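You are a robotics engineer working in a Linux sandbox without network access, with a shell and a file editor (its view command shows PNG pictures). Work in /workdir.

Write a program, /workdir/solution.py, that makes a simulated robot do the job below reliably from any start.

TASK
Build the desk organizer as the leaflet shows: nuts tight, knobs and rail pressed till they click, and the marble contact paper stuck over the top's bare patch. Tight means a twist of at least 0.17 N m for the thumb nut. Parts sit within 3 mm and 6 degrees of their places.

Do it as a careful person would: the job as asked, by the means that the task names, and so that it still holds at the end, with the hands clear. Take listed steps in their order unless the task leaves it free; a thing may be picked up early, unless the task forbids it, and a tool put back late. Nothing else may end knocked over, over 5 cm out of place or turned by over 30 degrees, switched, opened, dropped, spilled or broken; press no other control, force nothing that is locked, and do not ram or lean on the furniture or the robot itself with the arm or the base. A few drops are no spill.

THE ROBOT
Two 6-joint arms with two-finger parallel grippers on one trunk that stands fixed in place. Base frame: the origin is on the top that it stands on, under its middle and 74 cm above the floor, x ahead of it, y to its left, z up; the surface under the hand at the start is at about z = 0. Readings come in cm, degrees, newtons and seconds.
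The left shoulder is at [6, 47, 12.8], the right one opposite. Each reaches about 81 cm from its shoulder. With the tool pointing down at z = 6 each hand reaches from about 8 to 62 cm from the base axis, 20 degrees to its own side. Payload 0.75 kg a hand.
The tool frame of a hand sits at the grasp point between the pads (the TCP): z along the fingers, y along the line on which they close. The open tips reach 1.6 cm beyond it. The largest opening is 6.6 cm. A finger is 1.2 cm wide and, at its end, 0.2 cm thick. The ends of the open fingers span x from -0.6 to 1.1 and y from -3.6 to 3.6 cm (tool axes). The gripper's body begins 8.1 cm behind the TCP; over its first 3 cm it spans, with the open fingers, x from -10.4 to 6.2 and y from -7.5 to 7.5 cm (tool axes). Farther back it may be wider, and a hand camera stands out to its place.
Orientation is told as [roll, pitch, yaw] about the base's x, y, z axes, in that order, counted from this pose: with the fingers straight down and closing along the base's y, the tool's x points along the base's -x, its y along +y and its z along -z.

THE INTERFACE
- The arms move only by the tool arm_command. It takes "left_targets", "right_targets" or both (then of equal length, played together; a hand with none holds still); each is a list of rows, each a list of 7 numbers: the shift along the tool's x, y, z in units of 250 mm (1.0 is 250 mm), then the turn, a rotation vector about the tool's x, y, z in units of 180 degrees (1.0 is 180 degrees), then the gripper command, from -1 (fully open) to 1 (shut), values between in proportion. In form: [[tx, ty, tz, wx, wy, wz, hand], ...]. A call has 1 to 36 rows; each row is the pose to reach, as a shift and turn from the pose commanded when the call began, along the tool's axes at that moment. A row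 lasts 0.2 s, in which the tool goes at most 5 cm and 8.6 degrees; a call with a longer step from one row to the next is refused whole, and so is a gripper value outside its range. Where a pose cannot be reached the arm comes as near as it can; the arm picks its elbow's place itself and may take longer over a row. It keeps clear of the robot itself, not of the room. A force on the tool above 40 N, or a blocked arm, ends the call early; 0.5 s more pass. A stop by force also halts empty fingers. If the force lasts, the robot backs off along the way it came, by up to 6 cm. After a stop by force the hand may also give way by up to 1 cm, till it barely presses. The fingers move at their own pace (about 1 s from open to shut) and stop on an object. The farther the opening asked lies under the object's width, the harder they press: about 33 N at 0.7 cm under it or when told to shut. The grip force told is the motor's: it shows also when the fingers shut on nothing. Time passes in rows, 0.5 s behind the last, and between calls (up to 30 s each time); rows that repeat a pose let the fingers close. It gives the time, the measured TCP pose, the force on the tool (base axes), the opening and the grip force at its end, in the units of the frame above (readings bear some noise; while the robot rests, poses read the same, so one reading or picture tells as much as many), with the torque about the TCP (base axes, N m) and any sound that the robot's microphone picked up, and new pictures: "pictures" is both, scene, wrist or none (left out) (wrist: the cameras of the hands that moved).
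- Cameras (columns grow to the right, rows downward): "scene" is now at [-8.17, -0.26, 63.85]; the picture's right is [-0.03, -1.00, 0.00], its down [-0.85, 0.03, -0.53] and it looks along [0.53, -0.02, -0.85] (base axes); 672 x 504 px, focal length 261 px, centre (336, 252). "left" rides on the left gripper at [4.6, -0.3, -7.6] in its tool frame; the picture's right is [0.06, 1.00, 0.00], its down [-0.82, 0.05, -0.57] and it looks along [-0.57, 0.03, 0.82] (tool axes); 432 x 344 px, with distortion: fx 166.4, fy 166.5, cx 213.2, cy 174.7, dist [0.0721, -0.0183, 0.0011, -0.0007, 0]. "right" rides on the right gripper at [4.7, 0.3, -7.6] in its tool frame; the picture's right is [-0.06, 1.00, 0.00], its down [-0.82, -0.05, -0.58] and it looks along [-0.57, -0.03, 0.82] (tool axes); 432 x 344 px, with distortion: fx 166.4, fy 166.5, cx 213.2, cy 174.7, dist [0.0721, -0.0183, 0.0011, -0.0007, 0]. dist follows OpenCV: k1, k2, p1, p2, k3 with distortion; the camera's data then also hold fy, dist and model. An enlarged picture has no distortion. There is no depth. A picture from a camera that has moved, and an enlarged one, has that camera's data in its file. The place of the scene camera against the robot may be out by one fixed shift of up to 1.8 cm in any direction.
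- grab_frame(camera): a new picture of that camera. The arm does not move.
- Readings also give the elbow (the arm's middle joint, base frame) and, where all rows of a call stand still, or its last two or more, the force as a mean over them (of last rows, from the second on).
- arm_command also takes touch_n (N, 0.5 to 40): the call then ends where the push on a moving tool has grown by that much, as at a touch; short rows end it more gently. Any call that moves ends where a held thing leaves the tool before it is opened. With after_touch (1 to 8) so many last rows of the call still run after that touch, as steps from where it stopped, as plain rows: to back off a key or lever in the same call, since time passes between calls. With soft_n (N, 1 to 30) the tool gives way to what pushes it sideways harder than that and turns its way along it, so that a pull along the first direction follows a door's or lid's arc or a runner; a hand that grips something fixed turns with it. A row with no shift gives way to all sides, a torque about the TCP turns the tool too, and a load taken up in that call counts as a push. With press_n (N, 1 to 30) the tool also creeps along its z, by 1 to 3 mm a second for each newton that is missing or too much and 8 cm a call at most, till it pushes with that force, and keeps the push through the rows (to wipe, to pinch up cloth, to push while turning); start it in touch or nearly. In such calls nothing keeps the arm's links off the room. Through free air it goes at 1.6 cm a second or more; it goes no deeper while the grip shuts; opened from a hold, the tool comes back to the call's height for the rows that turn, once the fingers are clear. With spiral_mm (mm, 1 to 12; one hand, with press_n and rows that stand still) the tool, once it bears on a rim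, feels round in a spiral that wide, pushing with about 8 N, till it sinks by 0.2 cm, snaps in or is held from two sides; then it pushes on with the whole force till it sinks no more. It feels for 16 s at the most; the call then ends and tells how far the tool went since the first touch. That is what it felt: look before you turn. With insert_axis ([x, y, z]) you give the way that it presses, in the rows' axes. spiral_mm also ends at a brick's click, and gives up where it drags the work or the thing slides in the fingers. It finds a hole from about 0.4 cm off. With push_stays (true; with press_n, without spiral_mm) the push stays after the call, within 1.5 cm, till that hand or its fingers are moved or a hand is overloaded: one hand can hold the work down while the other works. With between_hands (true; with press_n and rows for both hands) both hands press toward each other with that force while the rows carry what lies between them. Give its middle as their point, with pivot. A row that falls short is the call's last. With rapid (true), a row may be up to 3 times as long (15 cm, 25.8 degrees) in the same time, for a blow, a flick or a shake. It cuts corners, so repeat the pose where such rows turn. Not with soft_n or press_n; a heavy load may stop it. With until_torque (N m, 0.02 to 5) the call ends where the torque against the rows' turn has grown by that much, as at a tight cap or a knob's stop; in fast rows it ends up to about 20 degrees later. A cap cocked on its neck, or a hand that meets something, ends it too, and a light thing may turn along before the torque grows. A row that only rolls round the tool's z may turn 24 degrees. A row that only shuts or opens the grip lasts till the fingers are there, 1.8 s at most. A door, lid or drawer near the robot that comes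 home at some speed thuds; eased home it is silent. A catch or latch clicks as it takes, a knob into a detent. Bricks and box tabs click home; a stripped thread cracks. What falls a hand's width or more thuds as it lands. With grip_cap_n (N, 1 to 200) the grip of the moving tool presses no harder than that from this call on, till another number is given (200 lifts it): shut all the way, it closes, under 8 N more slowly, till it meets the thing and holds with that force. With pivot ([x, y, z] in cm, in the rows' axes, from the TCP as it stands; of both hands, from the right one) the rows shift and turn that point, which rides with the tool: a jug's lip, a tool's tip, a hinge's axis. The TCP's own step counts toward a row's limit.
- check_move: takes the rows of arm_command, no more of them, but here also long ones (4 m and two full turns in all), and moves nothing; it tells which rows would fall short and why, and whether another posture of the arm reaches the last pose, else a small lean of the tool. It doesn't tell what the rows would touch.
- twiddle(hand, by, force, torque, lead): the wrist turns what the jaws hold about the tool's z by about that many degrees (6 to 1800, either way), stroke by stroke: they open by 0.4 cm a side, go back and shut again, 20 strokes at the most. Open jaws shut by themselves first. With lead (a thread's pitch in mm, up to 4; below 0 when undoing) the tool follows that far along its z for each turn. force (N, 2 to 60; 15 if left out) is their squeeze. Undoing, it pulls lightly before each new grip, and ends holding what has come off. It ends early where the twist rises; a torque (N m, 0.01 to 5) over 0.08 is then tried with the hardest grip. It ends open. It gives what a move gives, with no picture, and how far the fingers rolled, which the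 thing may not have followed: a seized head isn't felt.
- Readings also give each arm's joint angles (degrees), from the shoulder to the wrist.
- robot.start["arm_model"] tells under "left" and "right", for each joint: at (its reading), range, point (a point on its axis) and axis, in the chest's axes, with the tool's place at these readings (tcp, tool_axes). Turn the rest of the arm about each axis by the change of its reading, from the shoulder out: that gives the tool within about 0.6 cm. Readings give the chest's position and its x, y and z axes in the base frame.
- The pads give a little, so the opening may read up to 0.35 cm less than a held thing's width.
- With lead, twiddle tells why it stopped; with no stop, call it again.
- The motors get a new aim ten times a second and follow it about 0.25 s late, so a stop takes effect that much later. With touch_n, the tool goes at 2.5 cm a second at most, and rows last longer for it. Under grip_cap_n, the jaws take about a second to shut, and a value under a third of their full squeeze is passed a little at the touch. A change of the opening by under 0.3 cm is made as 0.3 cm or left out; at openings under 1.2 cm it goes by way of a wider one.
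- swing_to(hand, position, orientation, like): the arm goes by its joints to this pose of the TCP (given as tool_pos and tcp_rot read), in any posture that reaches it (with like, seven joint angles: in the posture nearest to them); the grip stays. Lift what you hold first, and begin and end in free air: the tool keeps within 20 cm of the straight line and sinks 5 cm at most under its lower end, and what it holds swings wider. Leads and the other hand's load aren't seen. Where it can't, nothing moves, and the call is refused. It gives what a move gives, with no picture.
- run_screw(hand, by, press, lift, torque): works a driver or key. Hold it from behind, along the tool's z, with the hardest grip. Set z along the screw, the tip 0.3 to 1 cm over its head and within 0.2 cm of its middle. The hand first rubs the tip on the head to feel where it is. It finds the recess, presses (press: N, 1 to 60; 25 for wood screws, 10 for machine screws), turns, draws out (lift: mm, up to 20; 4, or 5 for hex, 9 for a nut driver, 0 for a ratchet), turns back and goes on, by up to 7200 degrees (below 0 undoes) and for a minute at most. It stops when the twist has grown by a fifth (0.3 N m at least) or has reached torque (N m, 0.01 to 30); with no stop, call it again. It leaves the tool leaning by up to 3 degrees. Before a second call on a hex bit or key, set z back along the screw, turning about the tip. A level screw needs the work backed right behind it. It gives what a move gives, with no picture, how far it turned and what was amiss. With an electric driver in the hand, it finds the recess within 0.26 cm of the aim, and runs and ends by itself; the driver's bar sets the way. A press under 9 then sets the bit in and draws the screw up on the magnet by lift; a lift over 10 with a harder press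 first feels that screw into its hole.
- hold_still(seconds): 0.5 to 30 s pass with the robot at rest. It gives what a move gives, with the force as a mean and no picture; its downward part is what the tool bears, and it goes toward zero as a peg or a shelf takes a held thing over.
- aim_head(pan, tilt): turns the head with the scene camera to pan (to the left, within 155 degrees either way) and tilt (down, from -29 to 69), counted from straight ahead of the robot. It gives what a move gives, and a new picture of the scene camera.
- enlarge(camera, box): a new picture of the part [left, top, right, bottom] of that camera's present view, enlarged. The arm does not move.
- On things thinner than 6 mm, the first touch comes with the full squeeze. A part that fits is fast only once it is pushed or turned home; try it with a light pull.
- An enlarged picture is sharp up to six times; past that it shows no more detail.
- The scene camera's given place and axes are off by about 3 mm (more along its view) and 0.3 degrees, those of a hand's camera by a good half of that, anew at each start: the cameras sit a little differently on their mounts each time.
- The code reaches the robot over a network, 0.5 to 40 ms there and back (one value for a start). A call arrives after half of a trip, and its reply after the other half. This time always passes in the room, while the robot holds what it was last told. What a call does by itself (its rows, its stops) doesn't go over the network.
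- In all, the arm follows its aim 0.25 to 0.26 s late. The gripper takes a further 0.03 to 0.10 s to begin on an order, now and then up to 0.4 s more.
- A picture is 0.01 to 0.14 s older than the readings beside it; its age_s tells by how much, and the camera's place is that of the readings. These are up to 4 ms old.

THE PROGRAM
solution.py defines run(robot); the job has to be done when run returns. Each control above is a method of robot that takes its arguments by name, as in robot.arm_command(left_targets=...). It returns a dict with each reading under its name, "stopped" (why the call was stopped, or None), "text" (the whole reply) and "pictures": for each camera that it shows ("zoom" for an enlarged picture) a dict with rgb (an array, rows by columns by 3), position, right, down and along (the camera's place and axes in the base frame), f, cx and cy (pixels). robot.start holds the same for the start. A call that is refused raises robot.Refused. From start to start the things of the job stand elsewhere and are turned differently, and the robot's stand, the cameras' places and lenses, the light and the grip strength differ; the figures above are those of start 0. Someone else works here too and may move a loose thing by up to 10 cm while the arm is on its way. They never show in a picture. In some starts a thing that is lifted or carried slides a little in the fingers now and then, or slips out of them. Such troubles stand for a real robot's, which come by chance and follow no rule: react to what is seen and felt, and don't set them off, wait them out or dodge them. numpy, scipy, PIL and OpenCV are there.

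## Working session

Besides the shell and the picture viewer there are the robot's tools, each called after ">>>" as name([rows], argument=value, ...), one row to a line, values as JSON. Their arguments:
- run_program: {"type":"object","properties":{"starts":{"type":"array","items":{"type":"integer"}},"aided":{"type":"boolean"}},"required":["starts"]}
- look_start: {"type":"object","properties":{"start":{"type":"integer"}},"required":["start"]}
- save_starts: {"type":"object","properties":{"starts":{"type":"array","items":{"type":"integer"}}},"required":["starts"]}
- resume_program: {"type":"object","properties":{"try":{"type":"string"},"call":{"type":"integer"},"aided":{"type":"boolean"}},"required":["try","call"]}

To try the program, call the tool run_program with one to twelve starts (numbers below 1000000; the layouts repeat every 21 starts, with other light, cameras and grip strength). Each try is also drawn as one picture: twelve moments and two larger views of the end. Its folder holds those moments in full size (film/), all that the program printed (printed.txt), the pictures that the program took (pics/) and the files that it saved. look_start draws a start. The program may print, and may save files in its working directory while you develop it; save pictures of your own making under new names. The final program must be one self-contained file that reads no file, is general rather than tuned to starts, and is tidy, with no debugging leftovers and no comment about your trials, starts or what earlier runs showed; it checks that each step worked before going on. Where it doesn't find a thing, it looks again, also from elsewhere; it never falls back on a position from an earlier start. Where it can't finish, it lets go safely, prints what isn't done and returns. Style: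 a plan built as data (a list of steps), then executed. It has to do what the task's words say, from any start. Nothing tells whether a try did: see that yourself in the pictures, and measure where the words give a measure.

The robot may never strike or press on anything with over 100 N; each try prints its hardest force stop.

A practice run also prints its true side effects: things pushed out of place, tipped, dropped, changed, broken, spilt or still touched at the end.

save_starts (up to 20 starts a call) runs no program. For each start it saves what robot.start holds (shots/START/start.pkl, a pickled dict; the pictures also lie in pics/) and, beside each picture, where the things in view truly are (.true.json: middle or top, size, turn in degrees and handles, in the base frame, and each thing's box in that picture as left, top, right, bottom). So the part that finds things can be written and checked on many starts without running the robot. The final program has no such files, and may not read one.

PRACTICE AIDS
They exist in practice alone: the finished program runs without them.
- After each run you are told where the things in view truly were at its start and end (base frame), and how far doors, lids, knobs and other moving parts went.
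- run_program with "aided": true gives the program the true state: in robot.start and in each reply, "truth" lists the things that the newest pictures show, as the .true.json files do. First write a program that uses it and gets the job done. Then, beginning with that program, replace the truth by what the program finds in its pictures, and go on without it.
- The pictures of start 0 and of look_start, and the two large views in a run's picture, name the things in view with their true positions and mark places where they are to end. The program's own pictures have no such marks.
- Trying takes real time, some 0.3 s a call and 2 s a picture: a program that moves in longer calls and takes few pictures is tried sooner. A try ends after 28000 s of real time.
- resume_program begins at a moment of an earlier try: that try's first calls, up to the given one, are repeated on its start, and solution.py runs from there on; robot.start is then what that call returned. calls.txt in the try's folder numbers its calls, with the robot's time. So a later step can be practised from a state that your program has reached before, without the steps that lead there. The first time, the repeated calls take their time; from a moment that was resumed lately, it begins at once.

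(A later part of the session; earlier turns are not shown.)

>>> run_program(starts=[2,3,5,31,16,18,35,27,28,33,34,40], aided=true)

```text
start 2: the program ran to its end; ended at 1480 s after 1108 calls; force stops 0; side effects: none; picture: runs/055_start2/film.png
truly, at the start (base frame, cm): organizer base middle [26.8, 2.0, 4.2], turned -90.0 degrees; short upright middle [17.8, 37.4, 3.6], turned -83.0 degrees; short upright middle [19.5, 24.9, 3.6], turned -83.0 degrees; short upright middle [23.2, 31.7, 3.6], turned -83.0 degrees; back panel middle [27.8, 32.3, 3.6], turned -83.0 degrees; top panel middle [32.3, 32.9, 6.6], turned -83.0 degrees; little drawer middle [46.3, -18.2, 4.9], turned -75.0 degrees; little drawer middle [20.2, -20.9, 4.9], turned -77.0 degrees; tall cup middle [31.9, -50.3, 4.5], turned -60.0 degrees; short cup middle [10.3, -0.2, 2.3], turned 20.0 degrees; marble contact paper middle [33.9, -26.2, 6.0], turned -89.0 degrees; thumb nut middle [16.4, 1.0, 1.1], turned -42.0 degrees; thumb nut middle [21.2, -31.1, 1.1], turned 140.0 degrees; drawer knob middle [48.4, 10.5, 1.3], turned -152.0 degrees; drawer knob middle [48.9, -29.3, 1.3], turned -32.0 degrees; brass rail middle [41.7, 12.2, 0.4], turned 131.0 degrees
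truly, at the end (base frame, cm): organizer base middle [27.3, 1.6, 4.2], turned -90.0 degrees; short upright middle [26.9, -3.0, 3.8], turned -180.0 degrees; short upright middle [26.9, 13.0, 3.8], turned -180.0 degrees; short upright middle [26.9, 5.0, 3.8], turned -1.0 degrees; back panel middle [32.3, 5.0, 3.8], turned 90.0 degrees; top panel middle [27.3, 5.0, 7.0], turned -90.0 degrees; little drawer middle [27.1, 0.9, 4.0], turned -89.0 degrees; little drawer middle [27.1, 9.0, 4.0], turned -90.0 degrees; tall cup middle [30.2, -10.9, 5.5], turned 0.0 degrees; short cup middle [24.4, -11.0, 3.3], turned -130.0 degrees; marble contact paper middle [26.4, 5.0, 7.4], turned -90.0 degrees; thumb nut middle [27.3, 15.2, 8.4], turned -175.0 degrees; thumb nut middle [27.3, -5.2, 8.4], turned 124.0 degrees; drawer knob middle [21.6, 9.0, 4.0], turned 90.0 degrees; drawer knob middle [21.7, 0.8, 4.0], turned 91.0 degrees; brass rail middle [31.9, 5.0, 8.8], turned 90.0 degrees
saved end call 1108 t 1479.7
real 2424 cpu 169

start 3: the program ran to its end; ended at 1386 s after 1074 calls; force stops 0; side effects: none; picture: runs/055_start3/film.png
truly, at the start (base frame, cm): organizer base middle [31.5, -1.7, 4.2], turned -88.0 degrees; short upright middle [19.4, 37.2, 3.6], turned -106.0 degrees; short upright middle [16.0, 25.1, 3.6], turned -106.0 degrees; short upright middle [22.1, 29.9, 3.6], turned -106.0 degrees; back panel middle [26.6, 28.6, 3.6], turned -106.0 degrees; top panel middle [31.0, 27.4, 6.6], turned -106.0 degrees; little drawer middle [55.2, -21.9, 4.9], turned 141.0 degrees; little drawer middle [19.9, -41.1, 4.9], turned 102.0 degrees; tall cup middle [34.6, -52.6, 4.5], turned 68.0 degrees; short cup middle [19.3, -14.1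, 2.3], turned -174.0 degrees; marble contact paper middle [26.9, -34.3, 6.0], turned -93.0 degrees; thumb nut middle [48.2, -18.3, 1.1], turned -2.0 degrees; thumb nut middle [42.7, -15.9, 1.1], turned -92.0 degrees; drawer knob middle [47.3, 33.3, 1.3], turned 178.0 degrees; drawer knob middle [48.0, 26.1, 1.3], turned 138.0 degrees; brass rail middle [45.4, -2.5, 3.2], turned -91.0 degrees
truly, at the end (base frame, cm): organizer base middle [31.3, -1.3, 4.2], turned -89.0 degrees; short upright middle [31.0, -6.0, 3.8], turned -179.0 degrees; short upright middle [30.7, 10.8, 4.2], turned -179.0 degrees; short upright middle [30.9, 2.0, 3.8], turned 1.0 degrees; back panel middle [36.3, 2.1, 3.8], turned 91.0 degrees; top panel middle [31.3, 2.2, 7.1], turned -89.0 degrees; little drawer middle [31.2, -2.1, 4.0], turned -89.0 degrees; little drawer middle [31.1, 5.9, 4.0], turned -89.0 degrees; tall cup middle [34.5, -13.8, 5.5], turned 129.0 degrees; short cup middle [28.5, -13.9, 3.3], turned 144.0 degrees; marble contact paper middle [30.2, 2.2, 7.6], turned -89.0 degrees; thumb nut middle [31.4, -8.1, 8.4], turned 89.0 degrees; thumb nut middle [31.1, 12.3, 8.7], turned 99.0 degrees; drawer knob middle [25.7, -2.2, 4.0], turned -89.0 degrees; drawer knob middle [25.6, 5.8, 4.0], turned 91.0 degrees; brass rail middle [35.9, 2.2, 8.9], turned -89.0 degrees
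stick the paper over the patch FAILED the right arm was stopped: stopped in row 6 (right hand): the held thing left the tool; the commanded pose is  call 629
slide the right drawer in FAILED the drawer caught on its bay call 829
slide the right drawer in FAILED the drawer caught on its bay call 854
saved end call 1074 t 1385.8
real 2249 cpu 147

start 5: the program ran to its end; ended at 1499 s after 1124 calls; force stops 0; side effects: none; picture: runs/055_start5/film.png
truly, at the start (base frame, cm): organizer base middle [32.5, -10.4, 4.2], turned -95.0 degrees; short upright middle [22.2, 32.4, 3.6], turned -95.0 degrees; short upright middle [21.0, 19.9, 3.6], turned -95.0 degrees; short upright middle [26.2, 25.7, 3.6], turned -95.0 degrees; back panel middle [30.8, 25.3, 3.6], turned -95.0 degrees; top panel middle [35.4, 24.9, 6.6], turned -95.0 degrees; little drawer middle [57.2, -35.3, 4.9], turned 53.0 degrees; little drawer middle [17.4, -32.8, 4.9], turned -77.0 degrees; tall cup middle [29.9, -37.4, 4.5], turned 86.0 degrees; short cup middle [22.8, -46.1, 2.3], turned -174.0 degrees; marble contact paper middle [40.8, -37.7, 6.0], turned -88.0 degrees; thumb nut middle [24.6, -30.9, 1.1], turned 119.0 degrees; thumb nut middle [6.7, -15.6, 1.1], turned -3.0 degrees; drawer knob middle [17.6, -17.3, 1.3], turned 42.0 degrees; drawer knob middle [21.9, -10.3, 1.3], turned -17.0 degrees; brass rail middle [52.0, -13.5, 0.4], turned 79.0 degrees
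truly, at the end (base frame, cm): organizer base middle [30.9, -4.3, 4.2], turned -90.0 degrees; short upright middle [30.5, -9.0, 3.8], turned -180.0 degrees; short upright middle [30.5, 7.1, 3.8], turned -180.0 degrees; short upright middle [30.5, -0.9, 3.8], turned 0.0 degrees; back panel middle [36.0, -0.9, 3.8], turned 90.0 degrees; top panel middle [30.9, -0.9, 7.0], turned -90.0 degrees; little drawer middle [30.7, 3.0, 4.0], turned -90.0 degrees; little drawer middle [30.8, -5.0, 4.0], turned -90.0 degrees; tall cup middle [33.8, -16.7, 5.6], turned 100.0 degrees; short cup middle [27.9, -16.9, 3.3], turned 35.0 degrees; marble contact paper middle [29.9, -0.9, 7.4], turned -90.0 degrees; thumb nut middle [30.9, -11.1, 8.4], turned -2.0 degrees; thumb nut middle [30.9, 9.3, 8.4], turned -149.0 degrees; drawer knob middle [25.4, -5.0, 4.0], turned -90.0 degrees; drawer knob middle [25.3, 3.1, 4.0], turned 90.0 degrees; brass rail middle [35.5, -0.9, 8.8], turned 90.0 degrees
start the left nut FAILED the nut is not where it was call 345
press the right knob in FAILED the knob did not click call 1015
saved end call 1124 t 1499.2
real 2467 cpu 171

start 31: the program ran to its end; ended at 1583 s after 1170 calls; force stops 0; side effects: none; picture: runs/055_start31/film.png
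truly, at the start (base frame, cm): organizer base middle [29.7, 0.9, 4.2], turned -89.0 degrees; short upright middle [26.9, 42.9, 3.6], turned -110.0 degrees; short upright middle [22.6, 31.1, 3.6], turned -110.0 degrees; short upright middle [29.1, 35.4, 3.6], turned -110.0 degrees; back panel middle [33.4, 33.8, 3.6], turned -110.0 degrees; top panel middle [37.7, 32.2, 6.6], turned -110.0 degrees; little drawer middle [52.0, -19.2, 4.9], turned -82.0 degrees; little drawer middle [62.8, -34.0, 4.9], turned -1.0 degrees; tall cup middle [19.5, -23.5, 4.5], turned -145.0 degrees; short cup middle [14.5, 4.0, 2.3], turned 60.0 degrees; marble contact paper middle [38.5, -26.0, 6.0], turned -86.0 degrees; thumb nut middle [32.3, -28.8, 1.1], turned 39.0 degrees; thumb nut middle [50.7, -47.8, 1.1], turned 111.0 degrees; drawer knob middle [40.6, -7.0, 1.3], turned 60.0 degrees; drawer knob middle [44.9, -9.1, 1.3], turned -16.0 degrees; brass rail middle [43.0, 12.6, 0.4], turned 64.0 degrees
truly, at the end (base frame, cm): organizer base middle [30.1, 0.2, 4.2], turned -90.0 degrees; short upright middle [29.6, -4.4, 3.8], turned -180.0 degrees; short upright middle [29.7, 11.6, 3.8], turned -180.0 degrees; short upright middle [29.7, 3.6, 3.8], turned 0.0 degrees; back panel middle [35.0, 3.6, 3.8], turned -90.0 degrees; top panel middle [30.1, 3.6, 7.0], turned -90.0 degrees; little drawer middle [29.8, 7.5, 4.0], turned -91.0 degrees; little drawer middle [29.8, -0.4, 4.0], turned -91.0 degrees; tall cup middle [33.0, -12.2, 5.5], turned -162.0 degrees; short cup middle [27.1, -12.3, 3.3], turned 0.0 degrees; marble contact paper middle [29.1, 3.7, 7.4], turned -90.0 degrees; thumb nut middle [30.1, -6.6, 8.4], turned 99.0 degrees; thumb nut middle [30.1, 13.8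, 8.4], turned 125.0 degrees; drawer knob middle [24.3, -0.3, 4.0], turned -91.0 degrees; drawer knob middle [24.3, 7.6, 4.0], turned 89.0 degrees; brass rail middle [34.7, 3.6, 8.8], turned 90.0 degrees
press the right knob in FAILED the knob is not where it was call 998
saved end call 1170 t 1582.8
real 2970 cpu 198

start 16: the program ran to its end; ended at 1344 s after 1188 calls; force stops 0; side effects: none; picture: runs/055_start16/film.png
truly, at the start (base frame, cm): organizer base middle [22.9, 0.6, 4.2], turned 86.0 degrees; short upright middle [26.5, 40.6, 3.6], turned -85.0 degrees; short upright middle [27.6, 28.1, 3.6], turned -85.0 degrees; short upright middle [31.6, 34.7, 3.6], turned -85.0 degrees; back panel middle [36.2, 35.1, 3.6], turned -85.0 degrees; top panel middle [40.8, 35.5, 6.6], turned -85.0 degrees; little drawer middle [37.9, -14.6, 4.9], turned -38.0 degrees; little drawer middle [43.5, -40.9, 4.9], turned 155.0 degrees; tall cup middle [0.8, -12.6, 4.5], turned 65.0 degrees; short cup middle [11.1, -7.8, 2.3], turned 89.0 degrees; marble contact paper middle [26.0, -31.0, 6.0], turned -75.0 degrees; thumb nut middle [19.2, -45.5, 1.1], turned -43.0 degrees; thumb nut middle [44.1, -31.1, 1.1], turned 135.0 degrees; drawer knob middle [35.8, -26.6, 1.3], turned 156.0 degrees; drawer knob middle [18.6, -20.7, 1.3], turned -148.0 degrees; brass rail middle [40.3, 12.1, 2.1], turned -90.0 degrees
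truly, at the end (base frame, cm): organizer base middle [24.5, -12.2, 4.2], turned -30.0 degrees; short upright middle [21.4, -10.8, 3.8], turned 60.0 degrees; short upright middle [14.4, -6.8, 3.8], turned -120.0 degrees; short upright middle [28.3, -14.8, 3.8], turned 60.0 degrees; back panel middle [24.0, -6.2, 3.8], turned 150.0 degrees; top panel middle [21.5, -10.5, 7.0], turned -30.0 degrees; little drawer middle [47.3, -22.4, 4.9], turned 60.0 degrees; little drawer middle [43.5, -40.9, 4.9], turned 155.0 degrees; tall cup middle [0.8, -12.6, 4.5], turned 65.0 degrees; short cup middle [8.2, -31.3, 2.3], turned 44.0 degrees; marble contact paper middle [21.0, -11.4, 7.4], turned -30.0 degrees; thumb nut middle [30.4, -15.6, 8.4], turned 167.0 degrees; thumb nut middle [12.7, -5.4, 8.4], turned 92.0 degrees; drawer knob middle [35.8, -26.6, 1.3], turned 156.0 degrees; drawer knob middle [18.6, -20.7, 1.3], turned -148.0 degrees; brass rail middle [39.4, 12.1, 1.4], turned -80.0 degrees
press the rail in FAILED the rail is not where it was call 809
press the rail in FAILED the rail is not where it was call 845
press the rail in FAILED the rail is not where it was call 910
press the rail in FAILED the rail is not where it was call 976
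press the rail in FAILED the rail is not where it was call 1044
press the rail in FAILED the rail is not where it was call 1113
press the rail in FAILED the rail is not where it was call 1183
NOT DONE 11 press the rail in
saved end call 1188 t 1344.3
real 2488 cpu 368

start 18: the program ran to its end; ended at 1177 s after 923 calls; force stops 0; side effects: none; picture: runs/055_start18/film.png
truly, at the start (base frame, cm): organizer base middle [22.6, 6.2, 4.2], turned -129.0 degrees; short upright middle [25.9, 42.3, 3.6], turned -92.0 degrees; short upright middle [25.5, 29.7, 3.6], turned -92.0 degrees; short upright middle [30.3, 35.8, 3.6], turned -92.0 degrees; back panel middle [34.9, 35.7, 3.6], turned -92.0 degrees; top panel middle [39.5, 35.6, 6.6], turned -92.0 degrees; little drawer middle [25.3, -31.1, 4.9], turned 100.0 degrees; little drawer middle [54.3, -37.3, 4.9], turned -28.0 degrees; tall cup middle [60.1, -26.8, 4.5], turned -174.0 degrees; short cup middle [32.5, -42.1, 2.3], turned 102.0 degrees; marble contact paper middle [35.3, -27.5, 6.0], turned -103.0 degrees; thumb nut middle [16.1, -16.1, 1.1], turned -44.0 degrees; thumb nut middle [16.6, -31.4, 1.1], turned -158.0 degrees; drawer knob middle [48.9, 28.4, 1.3], turned -61.0 degrees; drawer knob middle [17.2, -21.9, 1.3], turned 133.0 degrees; brass rail middle [49.0, -20.3, 2.1], turned 131.0 degrees
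truly, at the end (base frame, cm): organizer base middle [30.3, 2.9, 4.2], turned -92.0 degrees; short upright middle [29.8, -1.7, 3.8], turned 178.0 degrees; short upright middle [30.2, 14.3, 3.8], turned 178.0 degrees; short upright middle [30.0, 6.3, 3.8], turned -2.0 degrees; back panel middle [35.3, 6.1, 3.8], turned 89.0 degrees; top panel middle [30.4, 6.3, 7.0], turned -91.0 degrees; little drawer middle [25.3, -31.1, 4.9], turned 100.0 degrees; little drawer middle [54.3, -37.3, 4.9], turned -28.0 degrees; tall cup middle [60.1, -26.8, 4.5], turned -174.0 degrees; short cup middle [32.5, -42.1, 2.3], turned 102.0 degrees; marble contact paper middle [29.4, 6.3, 7.4], turned -92.0 degrees; thumb nut middle [30.7, 16.5, 8.4], turned -110.0 degrees; thumb nut middle [30.1, -3.9, 8.4], turned -129.0 degrees; drawer knob middle [48.9, 28.4, 1.3], turned -61.0 degrees; drawer knob middle [17.2, -21.9, 1.3], turned 133.0 degrees; brass rail middle [11.9, 27.6, 0.4], turned -4.0 degrees
press the rail in FAILED the rail or its seat is not to be seen call 795
press the rail in FAILED the rail or its seat is not to be seen call 810
press the rail in FAILED the rail or its seat is not to be seen call 832
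press the rail in FAILED the rail or its seat is not to be seen call 854
press the rail in FAILED the rail or its seat is not to be seen call 876
press the rail in FAILED the rail or its seat is not to be seen call 891
press the rail in FAILED the rail is not where it was call 918
NOT DONE 11 press the rail in
saved end call 923 t 1177.0
real 1891 cpu 139

start 35: the program ran to its end; ended at 1534 s after 1177 calls; force stops 0; side effects: none; picture: runs/055_start35/film.png
truly, at the start (base frame, cm): organizer base middle [31.4, -3.8, 4.2], turned -90.0 degrees; short upright middle [16.4, 35.3, 3.6], turned -88.0 degrees; short upright middle [16.8, 22.7, 3.6], turned -88.0 degrees; short upright middle [21.2, 29.2, 3.6], turned -88.0 degrees; back panel middle [25.8, 29.4, 3.6], turned -88.0 degrees; top panel middle [30.4, 29.5, 6.6], turned -88.0 degrees; little drawer middle [57.6, -33.7, 4.9], turned -129.0 degrees; little drawer middle [32.5, -52.9, 4.9], turned 53.0 degrees; tall cup middle [19.3, -46.9, 4.5], turned 14.0 degrees; short cup middle [17.7, -8.8, 2.3], turned 51.0 degrees; marble contact paper middle [39.7, -31.6, 6.0], turned -74.0 degrees; thumb nut middle [27.5, -38.5, 1.1], turned -134.0 degrees; thumb nut middle [24.8, -31.4, 1.1], turned 79.0 degrees; drawer knob middle [49.8, -28.6, 1.3], turned 179.0 degrees; drawer knob middle [19.4, 8.2, 1.3], turned -71.0 degrees; brass rail middle [45.7, 11.1, 2.1], turned -35.0 degrees
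truly, at the end (base frame, cm): organizer base middle [30.4, -0.5, 4.2], turned -90.0 degrees; short upright middle [30.0, -5.1, 3.8], turned 180.0 degrees; back panel middle [35.4, 2.9, 3.8], turned -90.0 degrees; top panel middle [30.4, 2.9, 7.0], turned -90.0 degrees; little drawer middle [30.3, 7.0, 4.0], turned -90.0 degrees; little drawer middle [30.3, -1.0, 4.0], turned -91.0 degrees; tall cup middle [33.3, -13.0, 5.5], turned 59.0 degrees; short cup middle [27.5, -13.0, 3.4], turned -136.0 degrees; marble contact paper middle [29.5, 2.9, 7.5], turned -91.0 degrees; thumb nut middle [30.4, -7.3, 8.4], turned -103.0 degrees; thumb nut middle [30.5, 13.1, 8.4], turned 59.0 degrees; drawer knob middle [24.8, -1.0, 4.0], turned -91.0 degrees; drawer knob middle [24.9, 7.0, 4.0], turned -90.0 degrees; brass rail middle [35.0, 2.9, 8.8], turned 90.0 degrees; kraft bag middle [42.8, 57.5, 6.4]; push pin tub middle [34.8, -68.0, 2.6], turned -80.0 degrees
press the rail in FAILED the rail is not where it was call 777
slide the left drawer in FAILED the drawer is the other way round call 857
set the short cup in FAILED the right arm was stopped: stopped in row 7 (right hand): the held thing left the tool; the commanded pose is  call 1129
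saved end call 1177 t 1533.8
real 2499 cpu 199

start 27: the program ran to its end; ended at 1285 s after 1135 calls; force stops 0; side effects: none; picture: runs/055_start27/film.png
truly, at the start (base frame, cm): organizer base middle [31.6, -6.2, 4.2], turned 94.0 degrees; short upright middle [24.8, 31.6, 3.6], turned -85.0 degrees; short upright middle [26.0, 19.1, 3.6], turned -85.0 degrees; short upright middle [29.9, 25.8, 3.6], turned -85.0 degrees; back panel middle [34.5, 26.3, 3.6], turned -85.0 degrees; top panel middle [39.1, 26.7, 6.6], turned -85.0 degrees; little drawer middle [48.5, -29.2, 4.9], turned -50.0 degrees; little drawer middle [59.7, -39.9, 4.9], turned -4.0 degrees; tall cup middle [23.2, -46.6, 4.5], turned -151.0 degrees; short cup middle [48.3, -49.1, 2.3], turned 6.0 degrees; marble contact paper middle [36.6, -32.6, 6.0], turned -95.0 degrees; thumb nut middle [37.8, -45.7, 1.1], turned 144.0 degrees; thumb nut middle [25.9, -32.1, 1.1], turned 9.0 degrees; drawer knob middle [44.3, 14.4, 1.3], turned -84.0 degrees; drawer knob middle [52.8, -4.3, 1.3], turned 74.0 degrees; brass rail middle [18.8, -4.4, 2.1], turned 69.0 degrees
truly, at the end (base frame, cm): organizer base middle [30.2, -4.1, 4.2], turned -91.0 degrees; short upright middle [29.8, -8.7, 3.8], turned 179.0 degrees; short upright middle [29.9, 7.3, 3.8], turned -1.0 degrees; short upright middle [29.8, -0.8, 3.8], turned -1.0 degrees; back panel middle [35.1, -0.8, 3.8], turned -91.0 degrees; top panel middle [30.3, -0.7, 7.0], turned -91.0 degrees; little drawer middle [48.5, -29.2, 4.9], turned -50.0 degrees; little drawer middle [59.7, -39.9, 4.9], turned -4.0 degrees; tall cup middle [23.2, -46.6, 4.5], turned -151.0 degrees; short cup middle [48.3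, -49.1, 2.3], turned 6.0 degrees; marble contact paper middle [29.3, -0.8, 7.4], turned -91.0 degrees; thumb nut middle [30.2, -10.9, 8.4], turned 128.0 degrees; thumb nut middle [30.4, 9.5, 8.4], turned -19.0 degrees; drawer knob middle [44.3, 14.4, 1.3], turned -84.0 degrees; drawer knob middle [52.8, -4.3, 1.3], turned 74.0 degrees; brass rail middle [19.9, -5.0, 0.4], turned 77.0 degrees
fit the left upright FAILED injected slip call 116
fit the left upright FAILED the upright sits 7 mm and 1 degrees off its place call 179
start the left nut FAILED injected slip call 418
press the rail in FAILED the rail is not where it was call 891
press the rail in FAILED the rail is not where it was call 933
press the rail in FAILED the rail is not where it was call 975
press the rail in FAILED the rail is not where it was call 1017
press the rail in FAILED the rail is not where it was call 1059
press the rail in FAILED the rail is not where it was call 1102
press the rail in FAILED the right arm does not reach that far call 1130
NOT DONE 11 press the rail in
saved end call 1135 t 1284.8
real 2699 cpu 229

start 28: the program ran to its end; ended at 1552 s after 1224 calls; force stops 0; side effects: none; picture: runs/055_start28/film.png
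truly, at the start (base frame, cm): organizer base middle [28.3, -1.8, 4.2], turned -91.0 degrees; short upright middle [13.4, 32.9, 3.6], turned -82.0 degrees; short upright middle [15.1, 20.5, 3.6], turned -82.0 degrees; short upright middle [18.8, 27.3, 3.6], turned -82.0 degrees; back panel middle [23.4, 28.0, 3.6], turned -82.0 degrees; top panel middle [27.9, 28.6, 6.6], turned -82.0 degrees; little drawer middle [40.3, -25.1, 4.9], turned 176.0 degrees; little drawer middle [31.9, -53.3, 4.9], turned -168.0 degrees; tall cup middle [49.5, -42.4, 4.5], turned 133.0 degrees; short cup middle [1.8, -28.9, 2.3], turned -15.0 degrees; marble contact paper middle [25.2, -34.2, 6.0], turned -102.0 degrees; thumb nut middle [19.0, -31.8, 1.1], turned 152.0 degrees; drawer knob middle [45.0, 32.5, 1.3], turned -103.0 degrees; drawer knob middle [42.8, -34.4, 1.3], turned -152.0 degrees; brass rail middle [12.6, -14.9, 2.1], turned 152.0 degrees; kraft bag middle [37.8, 57.5, 6.4]
truly, at the end (base frame, cm): organizer base middle [29.0, -2.7, 4.2], turned -92.0 degrees; short upright middle [28.7, 0.7, 3.8], turned 178.0 degrees; short upright middle [29.0, 8.7, 3.8], turned 178.0 degrees; short upright middle [28.4, -7.3, 3.8], turned 178.0 degrees; top panel middle [29.1, 0.7, 7.0], turned -92.0 degrees; little drawer middle [28.8, -3.4, 4.0], turned -93.0 degrees; little drawer middle [29.2, 4.5, 4.0], turned -92.0 degrees; tall cup middle [49.5, -42.4, 4.5], turned 133.0 degrees; short cup middle [1.8, -28.9, 2.3], turned -15.0 degrees; marble contact paper middle [28.2, 0.8, 7.4], turned -93.0 degrees; thumb nut middle [29.6, 10.9, 8.4], turned 103.0 degrees; thumb nut middle [28.7, -9.5, 8.4], turned -20.0 degrees; drawer knob middle [48.7, 34.5, 1.3], turned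 -19.0 degrees; drawer knob middle [23.7, 4.8, 4.0], turned 88.0 degrees; brass rail middle [33.7, 0.5, 8.8], turned 88.0 degrees; kraft bag middle [37.8, 57.5, 6.4]
fit the middle upright FAILED injected slip call 142
start the left nut FAILED the nut is not where it was call 366
start the left nut FAILED the nut did not find its way in call 416
press the left knob in FAILED injected slip call 1111
press the right knob in FAILED the knob cannot be put out of the way call 1185
press the right knob in FAILED the knob cannot be put out of the way call 1191
press the right knob in FAILED the knob cannot be put out of the way call 1197
press the right knob in FAILED the knob cannot be put out of the way call 1203
press the right knob in FAILED the knob cannot be put out of the way call 1209
press the right knob in FAILED the knob cannot be put out of the way call 1215
press the right knob in FAILED the knob cannot be put out of the way call 1221
NOT DONE 15 press the right knob in
saved end call 1224 t 1476.9
real 2616 cpu 262

start 33: the program ran to its end; ended at 1602 s after 1226 calls; force stops 0; side effects: none; picture: runs/055_start33/film.png
truly, at the start (base frame, cm): organizer base middle [34.4, 3.7, 4.2], turned -90.0 degrees; short upright middle [20.0, 42.4, 3.6], turned -88.0 degrees; short upright middle [20.5, 29.8, 3.6], turned -88.0 degrees; short upright middle [24.9, 36.3, 3.6], turned -88.0 degrees; back panel middle [29.5, 36.5, 3.6], turned -88.0 degrees; top panel middle [34.1, 36.6, 6.6], turned -88.0 degrees; little drawer middle [49.8, -16.8, 4.9], turned -56.0 degrees; little drawer middle [46.2, -40.3, 4.9], turned -178.0 degrees; tall cup middle [17.2, -27.3, 4.5], turned 28.0 degrees; short cup middle [14.9, 5.3, 2.3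], turned 104.0 degrees; marble contact paper middle [38.4, -27.7, 6.0], turned -87.0 degrees; thumb nut middle [26.4, -28.1, 1.1], turned 119.0 degrees; thumb nut middle [21.9, -15.8, 1.1], turned 145.0 degrees; drawer knob middle [52.7, -0.9, 1.3], turned -83.0 degrees; drawer knob middle [52.4, 15.5, 1.3], turned 4.0 degrees; brass rail middle [50.0, 1.7, 3.2], turned -100.0 degrees
truly, at the end (base frame, cm): organizer base middle [28.2, 2.3, 4.2], turned -92.0 degrees; short upright middle [27.7, -2.3, 3.8], turned 178.0 degrees; short upright middle [28.2, 13.7, 3.8], turned 178.0 degrees; short upright middle [27.9, 5.7, 3.8], turned -2.0 degrees; back panel middle [33.3, 5.6, 3.8], turned 88.0 degrees; top panel middle [28.4, 5.8, 7.0], turned -92.0 degrees; little drawer middle [28.0, 1.6, 4.0], turned -91.0 degrees; little drawer middle [28.4, 9.8, 4.0], turned -92.0 degrees; tall cup middle [30.7, -10.3, 5.5], turned 27.0 degrees; short cup middle [24.9, -10.0, 3.3], turned -2.0 degrees; marble contact paper middle [27.4, 5.8, 7.4], turned -92.0 degrees; thumb nut middle [28.0, -4.5, 8.4], turned 147.0 degrees; thumb nut middle [28.7, 15.9, 8.4], turned 114.0 degrees; drawer knob middle [22.6, 1.8, 4.0], turned -91.0 degrees; drawer knob middle [22.9, 10.0, 4.0], turned -92.0 degrees; brass rail middle [33.0, 5.6, 8.8], turned -92.0 degrees
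fit the back panel FAILED injected slip call 243
fit the back panel FAILED the back sits 5 mm and 6 degrees off its place call 308
saved end call 1226 t 1602.2
real 2575 cpu 182

start 34: the program ran to its end; ended at 1368 s after 1173 calls; force stops 0; side effects: none; picture: runs/055_start34/film.png
truly, at the start (base frame, cm): organizer base middle [28.0, 1.7, 4.2], turned -90.0 degrees; short upright middle [32.2, 39.8, 3.6], turned -98.0 degrees; short upright middle [30.5, 27.3, 3.6], turned -98.0 degrees; short upright middle [35.9, 32.9, 3.6], turned -98.0 degrees; back panel middle [40.5, 32.3, 3.6], turned -98.0 degrees; top panel middle [45.0, 31.7, 6.6], turned -98.0 degrees; little drawer middle [37.7, -43.3, 4.9], turned 107.0 degrees; little drawer middle [57.5, -21.7, 4.9], turned -156.0 degrees; tall cup middle [18.9, -28.2, 4.5], turned -131.0 degrees; short cup middle [23.2, -45.0, 2.3], turned 3.0 degrees; marble contact paper middle [39.3, -28.7, 6.0], turned -81.0 degrees; thumb nut middle [27.4, -17.7, 1.1], turned -162.0 degrees; thumb nut middle [21.1, -35.9, 1.1], turned 21.0 degrees; drawer knob middle [44.6, -9.1, 1.3], turned -157.0 degrees; drawer knob middle [43.2, -13.7, 1.3], turned 177.0 degrees; brass rail middle [46.8, 0.6, 2.1], turned -115.0 degrees
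truly, at the end (base frame, cm): organizer base middle [28.1, 1.4, 4.2], turned -89.0 degrees; short upright middle [27.8, -3.2, 3.8], turned -179.0 degrees; short upright middle [27.6, 12.5, 3.8], turned -179.0 degrees; short upright middle [27.6, 4.8, 3.8], turned 1.0 degrees; back panel middle [33.4, 4.8, 3.8], turned 91.0 degrees; top panel middle [28.1, 4.8, 7.1], turned -89.0 degrees; little drawer middle [26.4, -25.1, 4.9], turned 100.0 degrees; little drawer middle [57.5, -21.7, 4.9], turned -156.0 degrees; tall cup middle [18.9, -28.2, 4.5], turned -131.0 degrees; short cup middle [23.2, -45.0, 2.3], turned 3.0 degrees; marble contact paper middle [27.3, 4.8, 7.5], turned -89.0 degrees; thumb nut middle [27.9, 15.0, 8.4], turned -26.0 degrees; thumb nut middle [28.2, -5.4, 8.6], turned 159.0 degrees; drawer knob middle [44.6, -9.1, 1.3], turned -157.0 degrees; drawer knob middle [43.2, -13.7, 1.3], turned 177.0 degrees; brass rail middle [44.9, 1.5, 1.3], turned -116.0 degrees
fit the right upright FAILED injected slip call 178
lay the top on FAILED the left arm was stopped: stopped in row 4 (left hand): the held thing left the tool; the commanded pose is no call 327
start the left nut FAILED the left arm was stopped: stopped in row 4 (left hand): the held thing left the tool; the commanded pose is no call 436
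press the rail in FAILED the rail is not where it was call 876
press the rail in FAILED the rail is not where it was call 918
press the rail in FAILED the rail is not where it was call 960
press the rail in FAILED the rail is not where it was call 1003
press the rail in FAILED the rail is not where it was call 1041
press the rail in FAILED no rail is in sight and within reach call 1114
press the rail in FAILED no rail is in sight and within reach call 1170
NOT DONE 11 press the rail in
saved end call 1173 t 1367.4
real 2424 cpu 285

start 40: the program ran to its end; ended at 606 s after 439 calls; force stops 0; side effects: none; picture: runs/055_start40/film.png
truly, at the start (base frame, cm): organizer base middle [31.5, 0.8, 4.2], turned -91.0 degrees; short upright middle [29.9, 36.9, 3.6], turned -91.0 degrees; short upright middle [29.7, 24.3, 3.6], turned -91.0 degrees; short upright middle [34.4, 30.6, 3.6], turned -91.0 degrees; back panel middle [39.0, 30.5, 3.6], turned -91.0 degrees; top panel middle [43.6, 30.4, 6.6], turned -91.0 degrees; little drawer middle [15.7, -29.5, 4.9], turned -153.0 degrees; little drawer middle [65.1, -36.9, 4.9], turned -175.0 degrees; tall cup middle [53.7, -32.7, 4.5], turned -44.0 degrees; short cup middle [47.5, -11.8, 2.3], turned -142.0 degrees; marble contact paper middle [39.1, -27.4, 6.0], turned -75.0 degrees; thumb nut middle [28.7, -23.2, 1.1], turned -126.0 degrees; thumb nut middle [24.8, -32.1, 1.1], turned -1.0 degrees; drawer knob middle [24.7, 30.0, 1.3], turned -50.0 degrees; drawer knob middle [53.7, 12.2, 1.3], turned -175.0 degrees; brass rail middle [16.5, 3.4, 2.1], turned -105.0 degrees
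truly, at the end (base frame, cm): organizer base middle [31.8, 0.4, 4.2], turned -91.0 degrees; short upright middle [31.3, -4.1, 3.8], turned 179.0 degrees; short upright middle [31.4, 11.8, 3.8], turned 180.0 degrees; short upright middle [31.4, 3.8, 3.8], turned -1.0 degrees; back panel middle [36.4, 30.5, 2.6], turned -90.0 degrees; top panel middle [43.4, 30.4, 6.6], turned -91.0 degrees; little drawer middle [15.7, -29.5, 4.9], turned -153.0 degrees; little drawer middle [65.1, -36.9, 4.9], turned -175.0 degrees; tall cup middle [53.7, -32.7, 4.5], turned -44.0 degrees; short cup middle [47.5, -11.8, 2.3], turned -142.0 degrees; marble contact paper middle [39.1, -27.4, 6.0], turned -75.0 degrees; thumb nut middle [28.7, -23.2, 1.1], turned -126.0 degrees; thumb nut middle [24.8, -32.1, 1.1], turned -1.0 degrees; drawer knob middle [24.7, 30.0, 1.3], turned -50.0 degrees; drawer knob middle [53.7, 12.2, 1.3], turned -175.0 degrees; brass rail middle [16.5, 3.4, 2.1], turned -105.0 degrees
fit the back panel FAILED injected slip call 233
fit the back panel FAILED no back is in sight and within reach call 253
fit the back panel FAILED no back is in sight and within reach call 302
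fit the back panel FAILED no back is in sight and within reach call 320
fit the back panel FAILED no back is in sight and within reach call 369
fit the back panel FAILED no back is in sight and within reach call 387
fit the back panel FAILED no back is in sight and within reach call 436
NOT DONE 5 fit the back panel
saved end call 439 t 605.5
real 1041 cpu 163
```

```bash
cd /workdir; ls; wc -l src/*; ls runs | tail -15; df -h /workdir | tail -1
```

```text
cache
dev
m.png
m1.png
m2.png
mont.py
notes.sh
pics
runs
shots
solution.py
src
start0
stub.py
survey.py
      0 src/__pycache__
    198 src/a_geom.py
    276 src/b_vision.py
    213 src/c_parts.py
    287 src/d_arm.py
    413 src/e_shop.py
    181 src/e_survey.py
    270 src/f_plan.py
    251 src/g_skills.py
    524 src/h_steps.py
   2613 total
053_start10
054_start0
054_start5
055_start16
055_start18
055_start2
055_start27
055_start28
055_start3
055_start31
055_start33
055_start34
055_start35
055_start40
055_start5
/dev/vda        252G   27G   55G  33% /wc: src/__pycache__: Is a directory
```

```bash
cd /workdir; cat src/c_parts.py
```

```text
from b_vision import *


# ----------------------------------------------------------------------------
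# The kit: colours, shapes, and where the leaflet puts each part.
# The base's x runs towards the cups, its y towards the back.
# ----------------------------------------------------------------------------

def green(log):
    return ramp(log[..., 1] - log[..., 0], 0.05, 0.13) * ramp(log[..., 1] - log[..., 2], -0.07, 0.0)


def pink(log):
    return ramp(log[..., 0] - 2 * log[..., 1] + log[..., 2], 0.08, 0.16) * ramp(log[..., 0] - log[..., 1], 0.08, 0.16)


def yellow(log):
    return ramp(2 * log[..., 1] - log[..., 0] - log[..., 2], 0.1, 0.25) * ramp(log[..., 0] - log[..., 1], -0.04, 0.06)


def brown(log):
    return ramp(log[..., 0] - log[..., 2], 0.15, 0.25) * ramp(log[..., 1] - log[..., 2], 0.04, 0.1)


def blue(log):
    return ramp(log[..., 2] - log[..., 1], 0.12, 0.22)


def plain(log):
    return ramp(np.ptp(log, axis=-1), 0.4, 0.25)


def pale(log):
    return ramp(np.ptp(log, axis=-1), 0.55, 0.4)


COLOURS = {"upright": green, "drawer": pink, "nut": yellow, "knob": yellow, "rail": yellow, "block": brown, "bag": brown,
           "stand": plain, "back": pale}

ROUND = ("nut", "knob", "tall cup", "short cup")
SMALL = (*ROUND, "rail", "drawer")
PANELS = ("upright", "back", "top")
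DECK = 1.6
SLOT_DEPTH = 0.6
MIDDLE = -3.4
STUD_X = 10.2
STUD_TOP = 8.4
ROOF = DECK - SLOT_DEPTH + 5.6 + 0.8
RAIL_Y = 4.6
PATCH_Y = -1.0
PEG = 0.7
TOP_SEAT = shift(MIDDLE, 0, ROOF - 0.4)
PAPER_EDGE = np.array([0, 3.7, 0])


def make_base():
    shape = Shape(0.5).box(np.array([0, 0, DECK - 0.6]), [31, 12, 1.2])
    for k in (-1, 0, 1):
        shape.rectangle(shift(MIDDLE + 8 * k, -0.4, DECK), 0.88, 9.48)
    shape.rectangle(shift(MIDDLE, 4.9, DECK), 16.88, 0.47)
    for k in (-1, 1):
        shape.circle(shift(12.5, 2.9 * k, DECK), 2.25)
        x = MIDDLE + STUD_X * k
        for low, high in itertools.pairwise([DECK + 0.3, *np.linspace(ROOF, STUD_TOP - 0.2, 5)]):
            shape.rod([x, 0, low], [x, 0, high], 0.26)
        shape.solid([x, 0, STUD_TOP / 2], [0.35, 0.35, STUD_TOP])
    return shape


def make_top():
    """The top as it looks once its patch is covered."""
    shape = Shape(0.5).box(np.zeros(3), [22.8, 11.6, 0.8])
    for k in (-1, 1):
        shape.circle(shift(STUD_X * k, 0, 0.4), 0.38).circle(shift(7 * k, RAIL_Y, 0.4), 0.34)
    return shape


def make_paper():
    """The outline leaves out the end that is bent up in the fingers."""
    shape = Shape(0.3).rectangle(np.eye(4), 15.6, 7.4).solid([0, 0, 0], [15.6, 7.4, 0.03])
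    shape.rows = shape.rows[shape.rows[:, 0, 0] < 3]
    return shape


def make_drawer():
    """x across, y towards the open side, z out of the front."""
    shape = Shape(0.35).box(np.array([0, 0, 4.4]), [7, 4.7, 0.9]).box(np.array([0, -0.2, -0.45]), [7, 4.3, 8.8])
    return shape.circle(shift(z=4.85), 0.34).rectangle(frame([0, 1.95, -0.25], EY, EZ), 6.2, 8.4)


def lathe(shape, profile, x=0.0, bevel=0.0):
    """Adds round pieces (bottom, top, radius) on an upright axis."""
    for low, high, radius in profile:
        shape.rod([x, 0, low], [x, 0, high], radius)
        shape.circle(shift(x, 0, high), radius - bevel, rim=True).circle(shift(x, 0, low) @ TOOL_DOWN, radius, rim=True)
        for yaw in (0, 45, 90, 135):
            shape.boxes.append((flat_pose(x, 0, yaw, (low + high) / 2),
                                np.array([0.92 * radius, 0.38 * radius, (high - low) / 2])))
    return shape


def make_cup(height):
    return lathe(Shape(0.3), [(0, height, 2.2)]).circle(shift(z=height), 1.9)


def make_knob():
    shank = lathe(Shape(0.12), [(0.05, PEG, 0.29), (PEG, 0.9, 0.65)]).rod([0, 0, 1.1], [0, 0, 1.7], 0.4)
    return lathe(shank, [(1.74, 2.57, 0.88)], bevel=0.09)


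def make_rail():
    shape = Shape(0.2).rod([-6.2, 0, 3.8], [6.2, 0, 3.8], 0.3).solid([0, 0, 3.8], [14, 0.42, 0.42])
    for x in (-7, 7):
        shape.rod([x, 0, 0.9], [x, 0, 3.1], 0.3).solid([x, 0, 2.3], [0.42, 0.42, 3])
        lathe(shape, [(0.05, PEG, 0.29), (PEG, 0.9, 0.55)], x)
    return shape


def make_block():
    shape = Shape(0.4).box(np.array([0, 0, 0.9]), [18.0, 7.0, 1.8])
    for k in (-1, 1):
        shape.circle(shift(7 * k, 1.8, 1.8), 0.34).circle(shift(3.5 * k, -2.2, 1.8), 0.34)
    return shape


def make_leaflet():
    face = turn(EX, 64) @ shift(y=15.15)
    shape = Shape(0.7).rectangle(face, 42.5, 30.3)
    shape.boxes.append((face @ shift(z=-3), np.array([21.25, 15.15, 3])))
    return shape.rectangle(face @ shift(y=-1.15), 20.4, 26.4).rectangle(face @ shift(y=-1.15), 40.8, 8.8)


def make_fingers():
    shape = Shape(0.12)
    for s in (-1, 1):
        low, high = (-0.1, 3.307 * s, 1.6), (0.815, 3.307 * s, 1.6)
        shape.line(low, high, -s * EY, EZ).line(low, (-1.3, 3.63 * s, -1.5), -s * EY, np.array([-0.9, 0, 0.4]))
        shape.line((0.815, 3.507 * s, 1.6), (1.206, 4.6 * s, -0.5), EX, np.array([0, 0.8 * s, 0.6]))
    return shape


SHAPES = {
    "base": make_base(),
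    "upright": Shape(0.3).box(np.zeros(3), [9.4, 0.8, 5.6]),
    "back": Shape(0.3).box(np.zeros(3), [16.8, 0.4, 5.6]),
    "top": make_top().rectangle(shift(0, PATCH_Y, 0.4), 15.0, 6.8),
    "nut": lathe(Shape(0.15), [(0, 1.1, 0.79), (1.12, 2.06, 1.23)]),
    "paper": make_paper(),
    "rail": make_rail(),
    "drawer": make_drawer(),
    "knob": make_knob(),
    "tall cup": make_cup(9.0),
    "short cup": make_cup(4.5),
    "rack": Shape(0.6).box(np.array([0, -6.8, 1.15]), [22.8, 17.2, 2.3]),
    "stand": Shape(0.5).box(np.array([0, 0, 3.0]), [16.6, 5.6, 6.0]),
    "block": make_block(),
    "leaflet": make_leaflet(),
    "bag": Shape(0.8).box(np.array([0, 0, 8.0]), [28.0, 15.0, 16.0]),
}
# Where parts are kept: in the rack, on the peeling stand and in the block.
HOMES = [("rack", "top", shift(z=6.6) @ turn(EX, 90)), ("rack", "back", shift(0, -4.6, 3.6)),
         *(("rack", "upright", shift(x, y, 3.6)) for x, y in ((-6.3, -13.8), (6.3, -13.8), (0, -9.2))),
         ("stand", "paper", shift(0, -1.75, 6.0)), ("block", "rail", shift(0, 1.8, 1.8 - PEG)),
         *(("block", "knob", shift(x, -2.2, 1.8 - PEG)) for x in (-3.5, 3.5))]
for keeper, kept, home in HOMES[:6]:
    SHAPES[keeper].join(SHAPES[kept], home)
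FINGERS = make_fingers()
BULK = {kind: np.concatenate([apply(box, grid_points(-half, half, 2.0)) for box, half in shape.boxes[::2 if kind in ROUND else 1]])
        for kind, shape in SHAPES.items()}
# The paper hangs from its end while it is carried.
BULK["paper"] = grid_points([2, -3.7, -14], [7.8, 3.7, 0], 2.0)
# How a part may be put down on the desk; and how it may lie there after a fall, first of all on its side.
STANCES = {"drawer": [shift(z=4.85), shift(z=2.35) @ turn(EX, 90)], "rail": [shift(0, 2, 0.62) @ turn(EX, 95)],
           "upright": [shift(z=0.4) @ turn(EX, 90), shift(z=2.8)], "back": [shift(z=0.2) @ turn(EX, 90), shift(z=2.8)],
           "top": [shift(z=5.8) @ turn(EX, 90)], "paper": [shift(z=3)]}
FALLEN = {"drawer": [shift(z=3.5) @ turn(EY, angle) for angle in (-90, 90)],
          **{kind: [*(shift(z=2.4) @ STANCES[kind]), shift(z=0.8) @ STANCES[kind][-1]] for kind in PANELS},
          "knob": [shift(0, 1.5, 0.44) @ turn(EX, 76), shift(z=2.6) @ TOOL_DOWN],
          **{kind: [shift(0, height / 2, radius) @ turn(EX, 90), shift(z=height) @ TOOL_DOWN]
             for kind, radius, height in (("nut", 1.25, 2.1), ("tall cup", 2.2, 9.0), ("short cup", 2.2, 4.5))}}


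def looks_round(kind, place):
    return kind in ROUND and abs(place[2, 2]) > 0.95


@dataclass(eq=False)
class Part:
    """A thing on the desk. It lies at pose, or sits at seat on the base, or is held at grasp in a hand."""
    kind: str
    pose: np.ndarray
    seat: np.ndarray = None
    grasp: np.ndarray = None
    fast: bool = False
    home: object = None
    # Of the last look: how many points of its outline were in sight, and the share of them that lay on edges.
    count: int = 0
    support: float = 0.0

    def shape(self):
        return SHAPES[self.kind]

    @property
    def toppled(self):
        return self.kind in ROUND and self.pose[2, 2] < 0.5 and self.pose[2, 3] < 2.5 - 7 * self.pose[2, 2]

    def bulk(self, place):
        """Points all over the part."""
        return apply(place, BULK[self.kind])

    def corners(self, place=None):
        return apply(self.pose if place is None else place, self.shape.rows[::3, 0])
```

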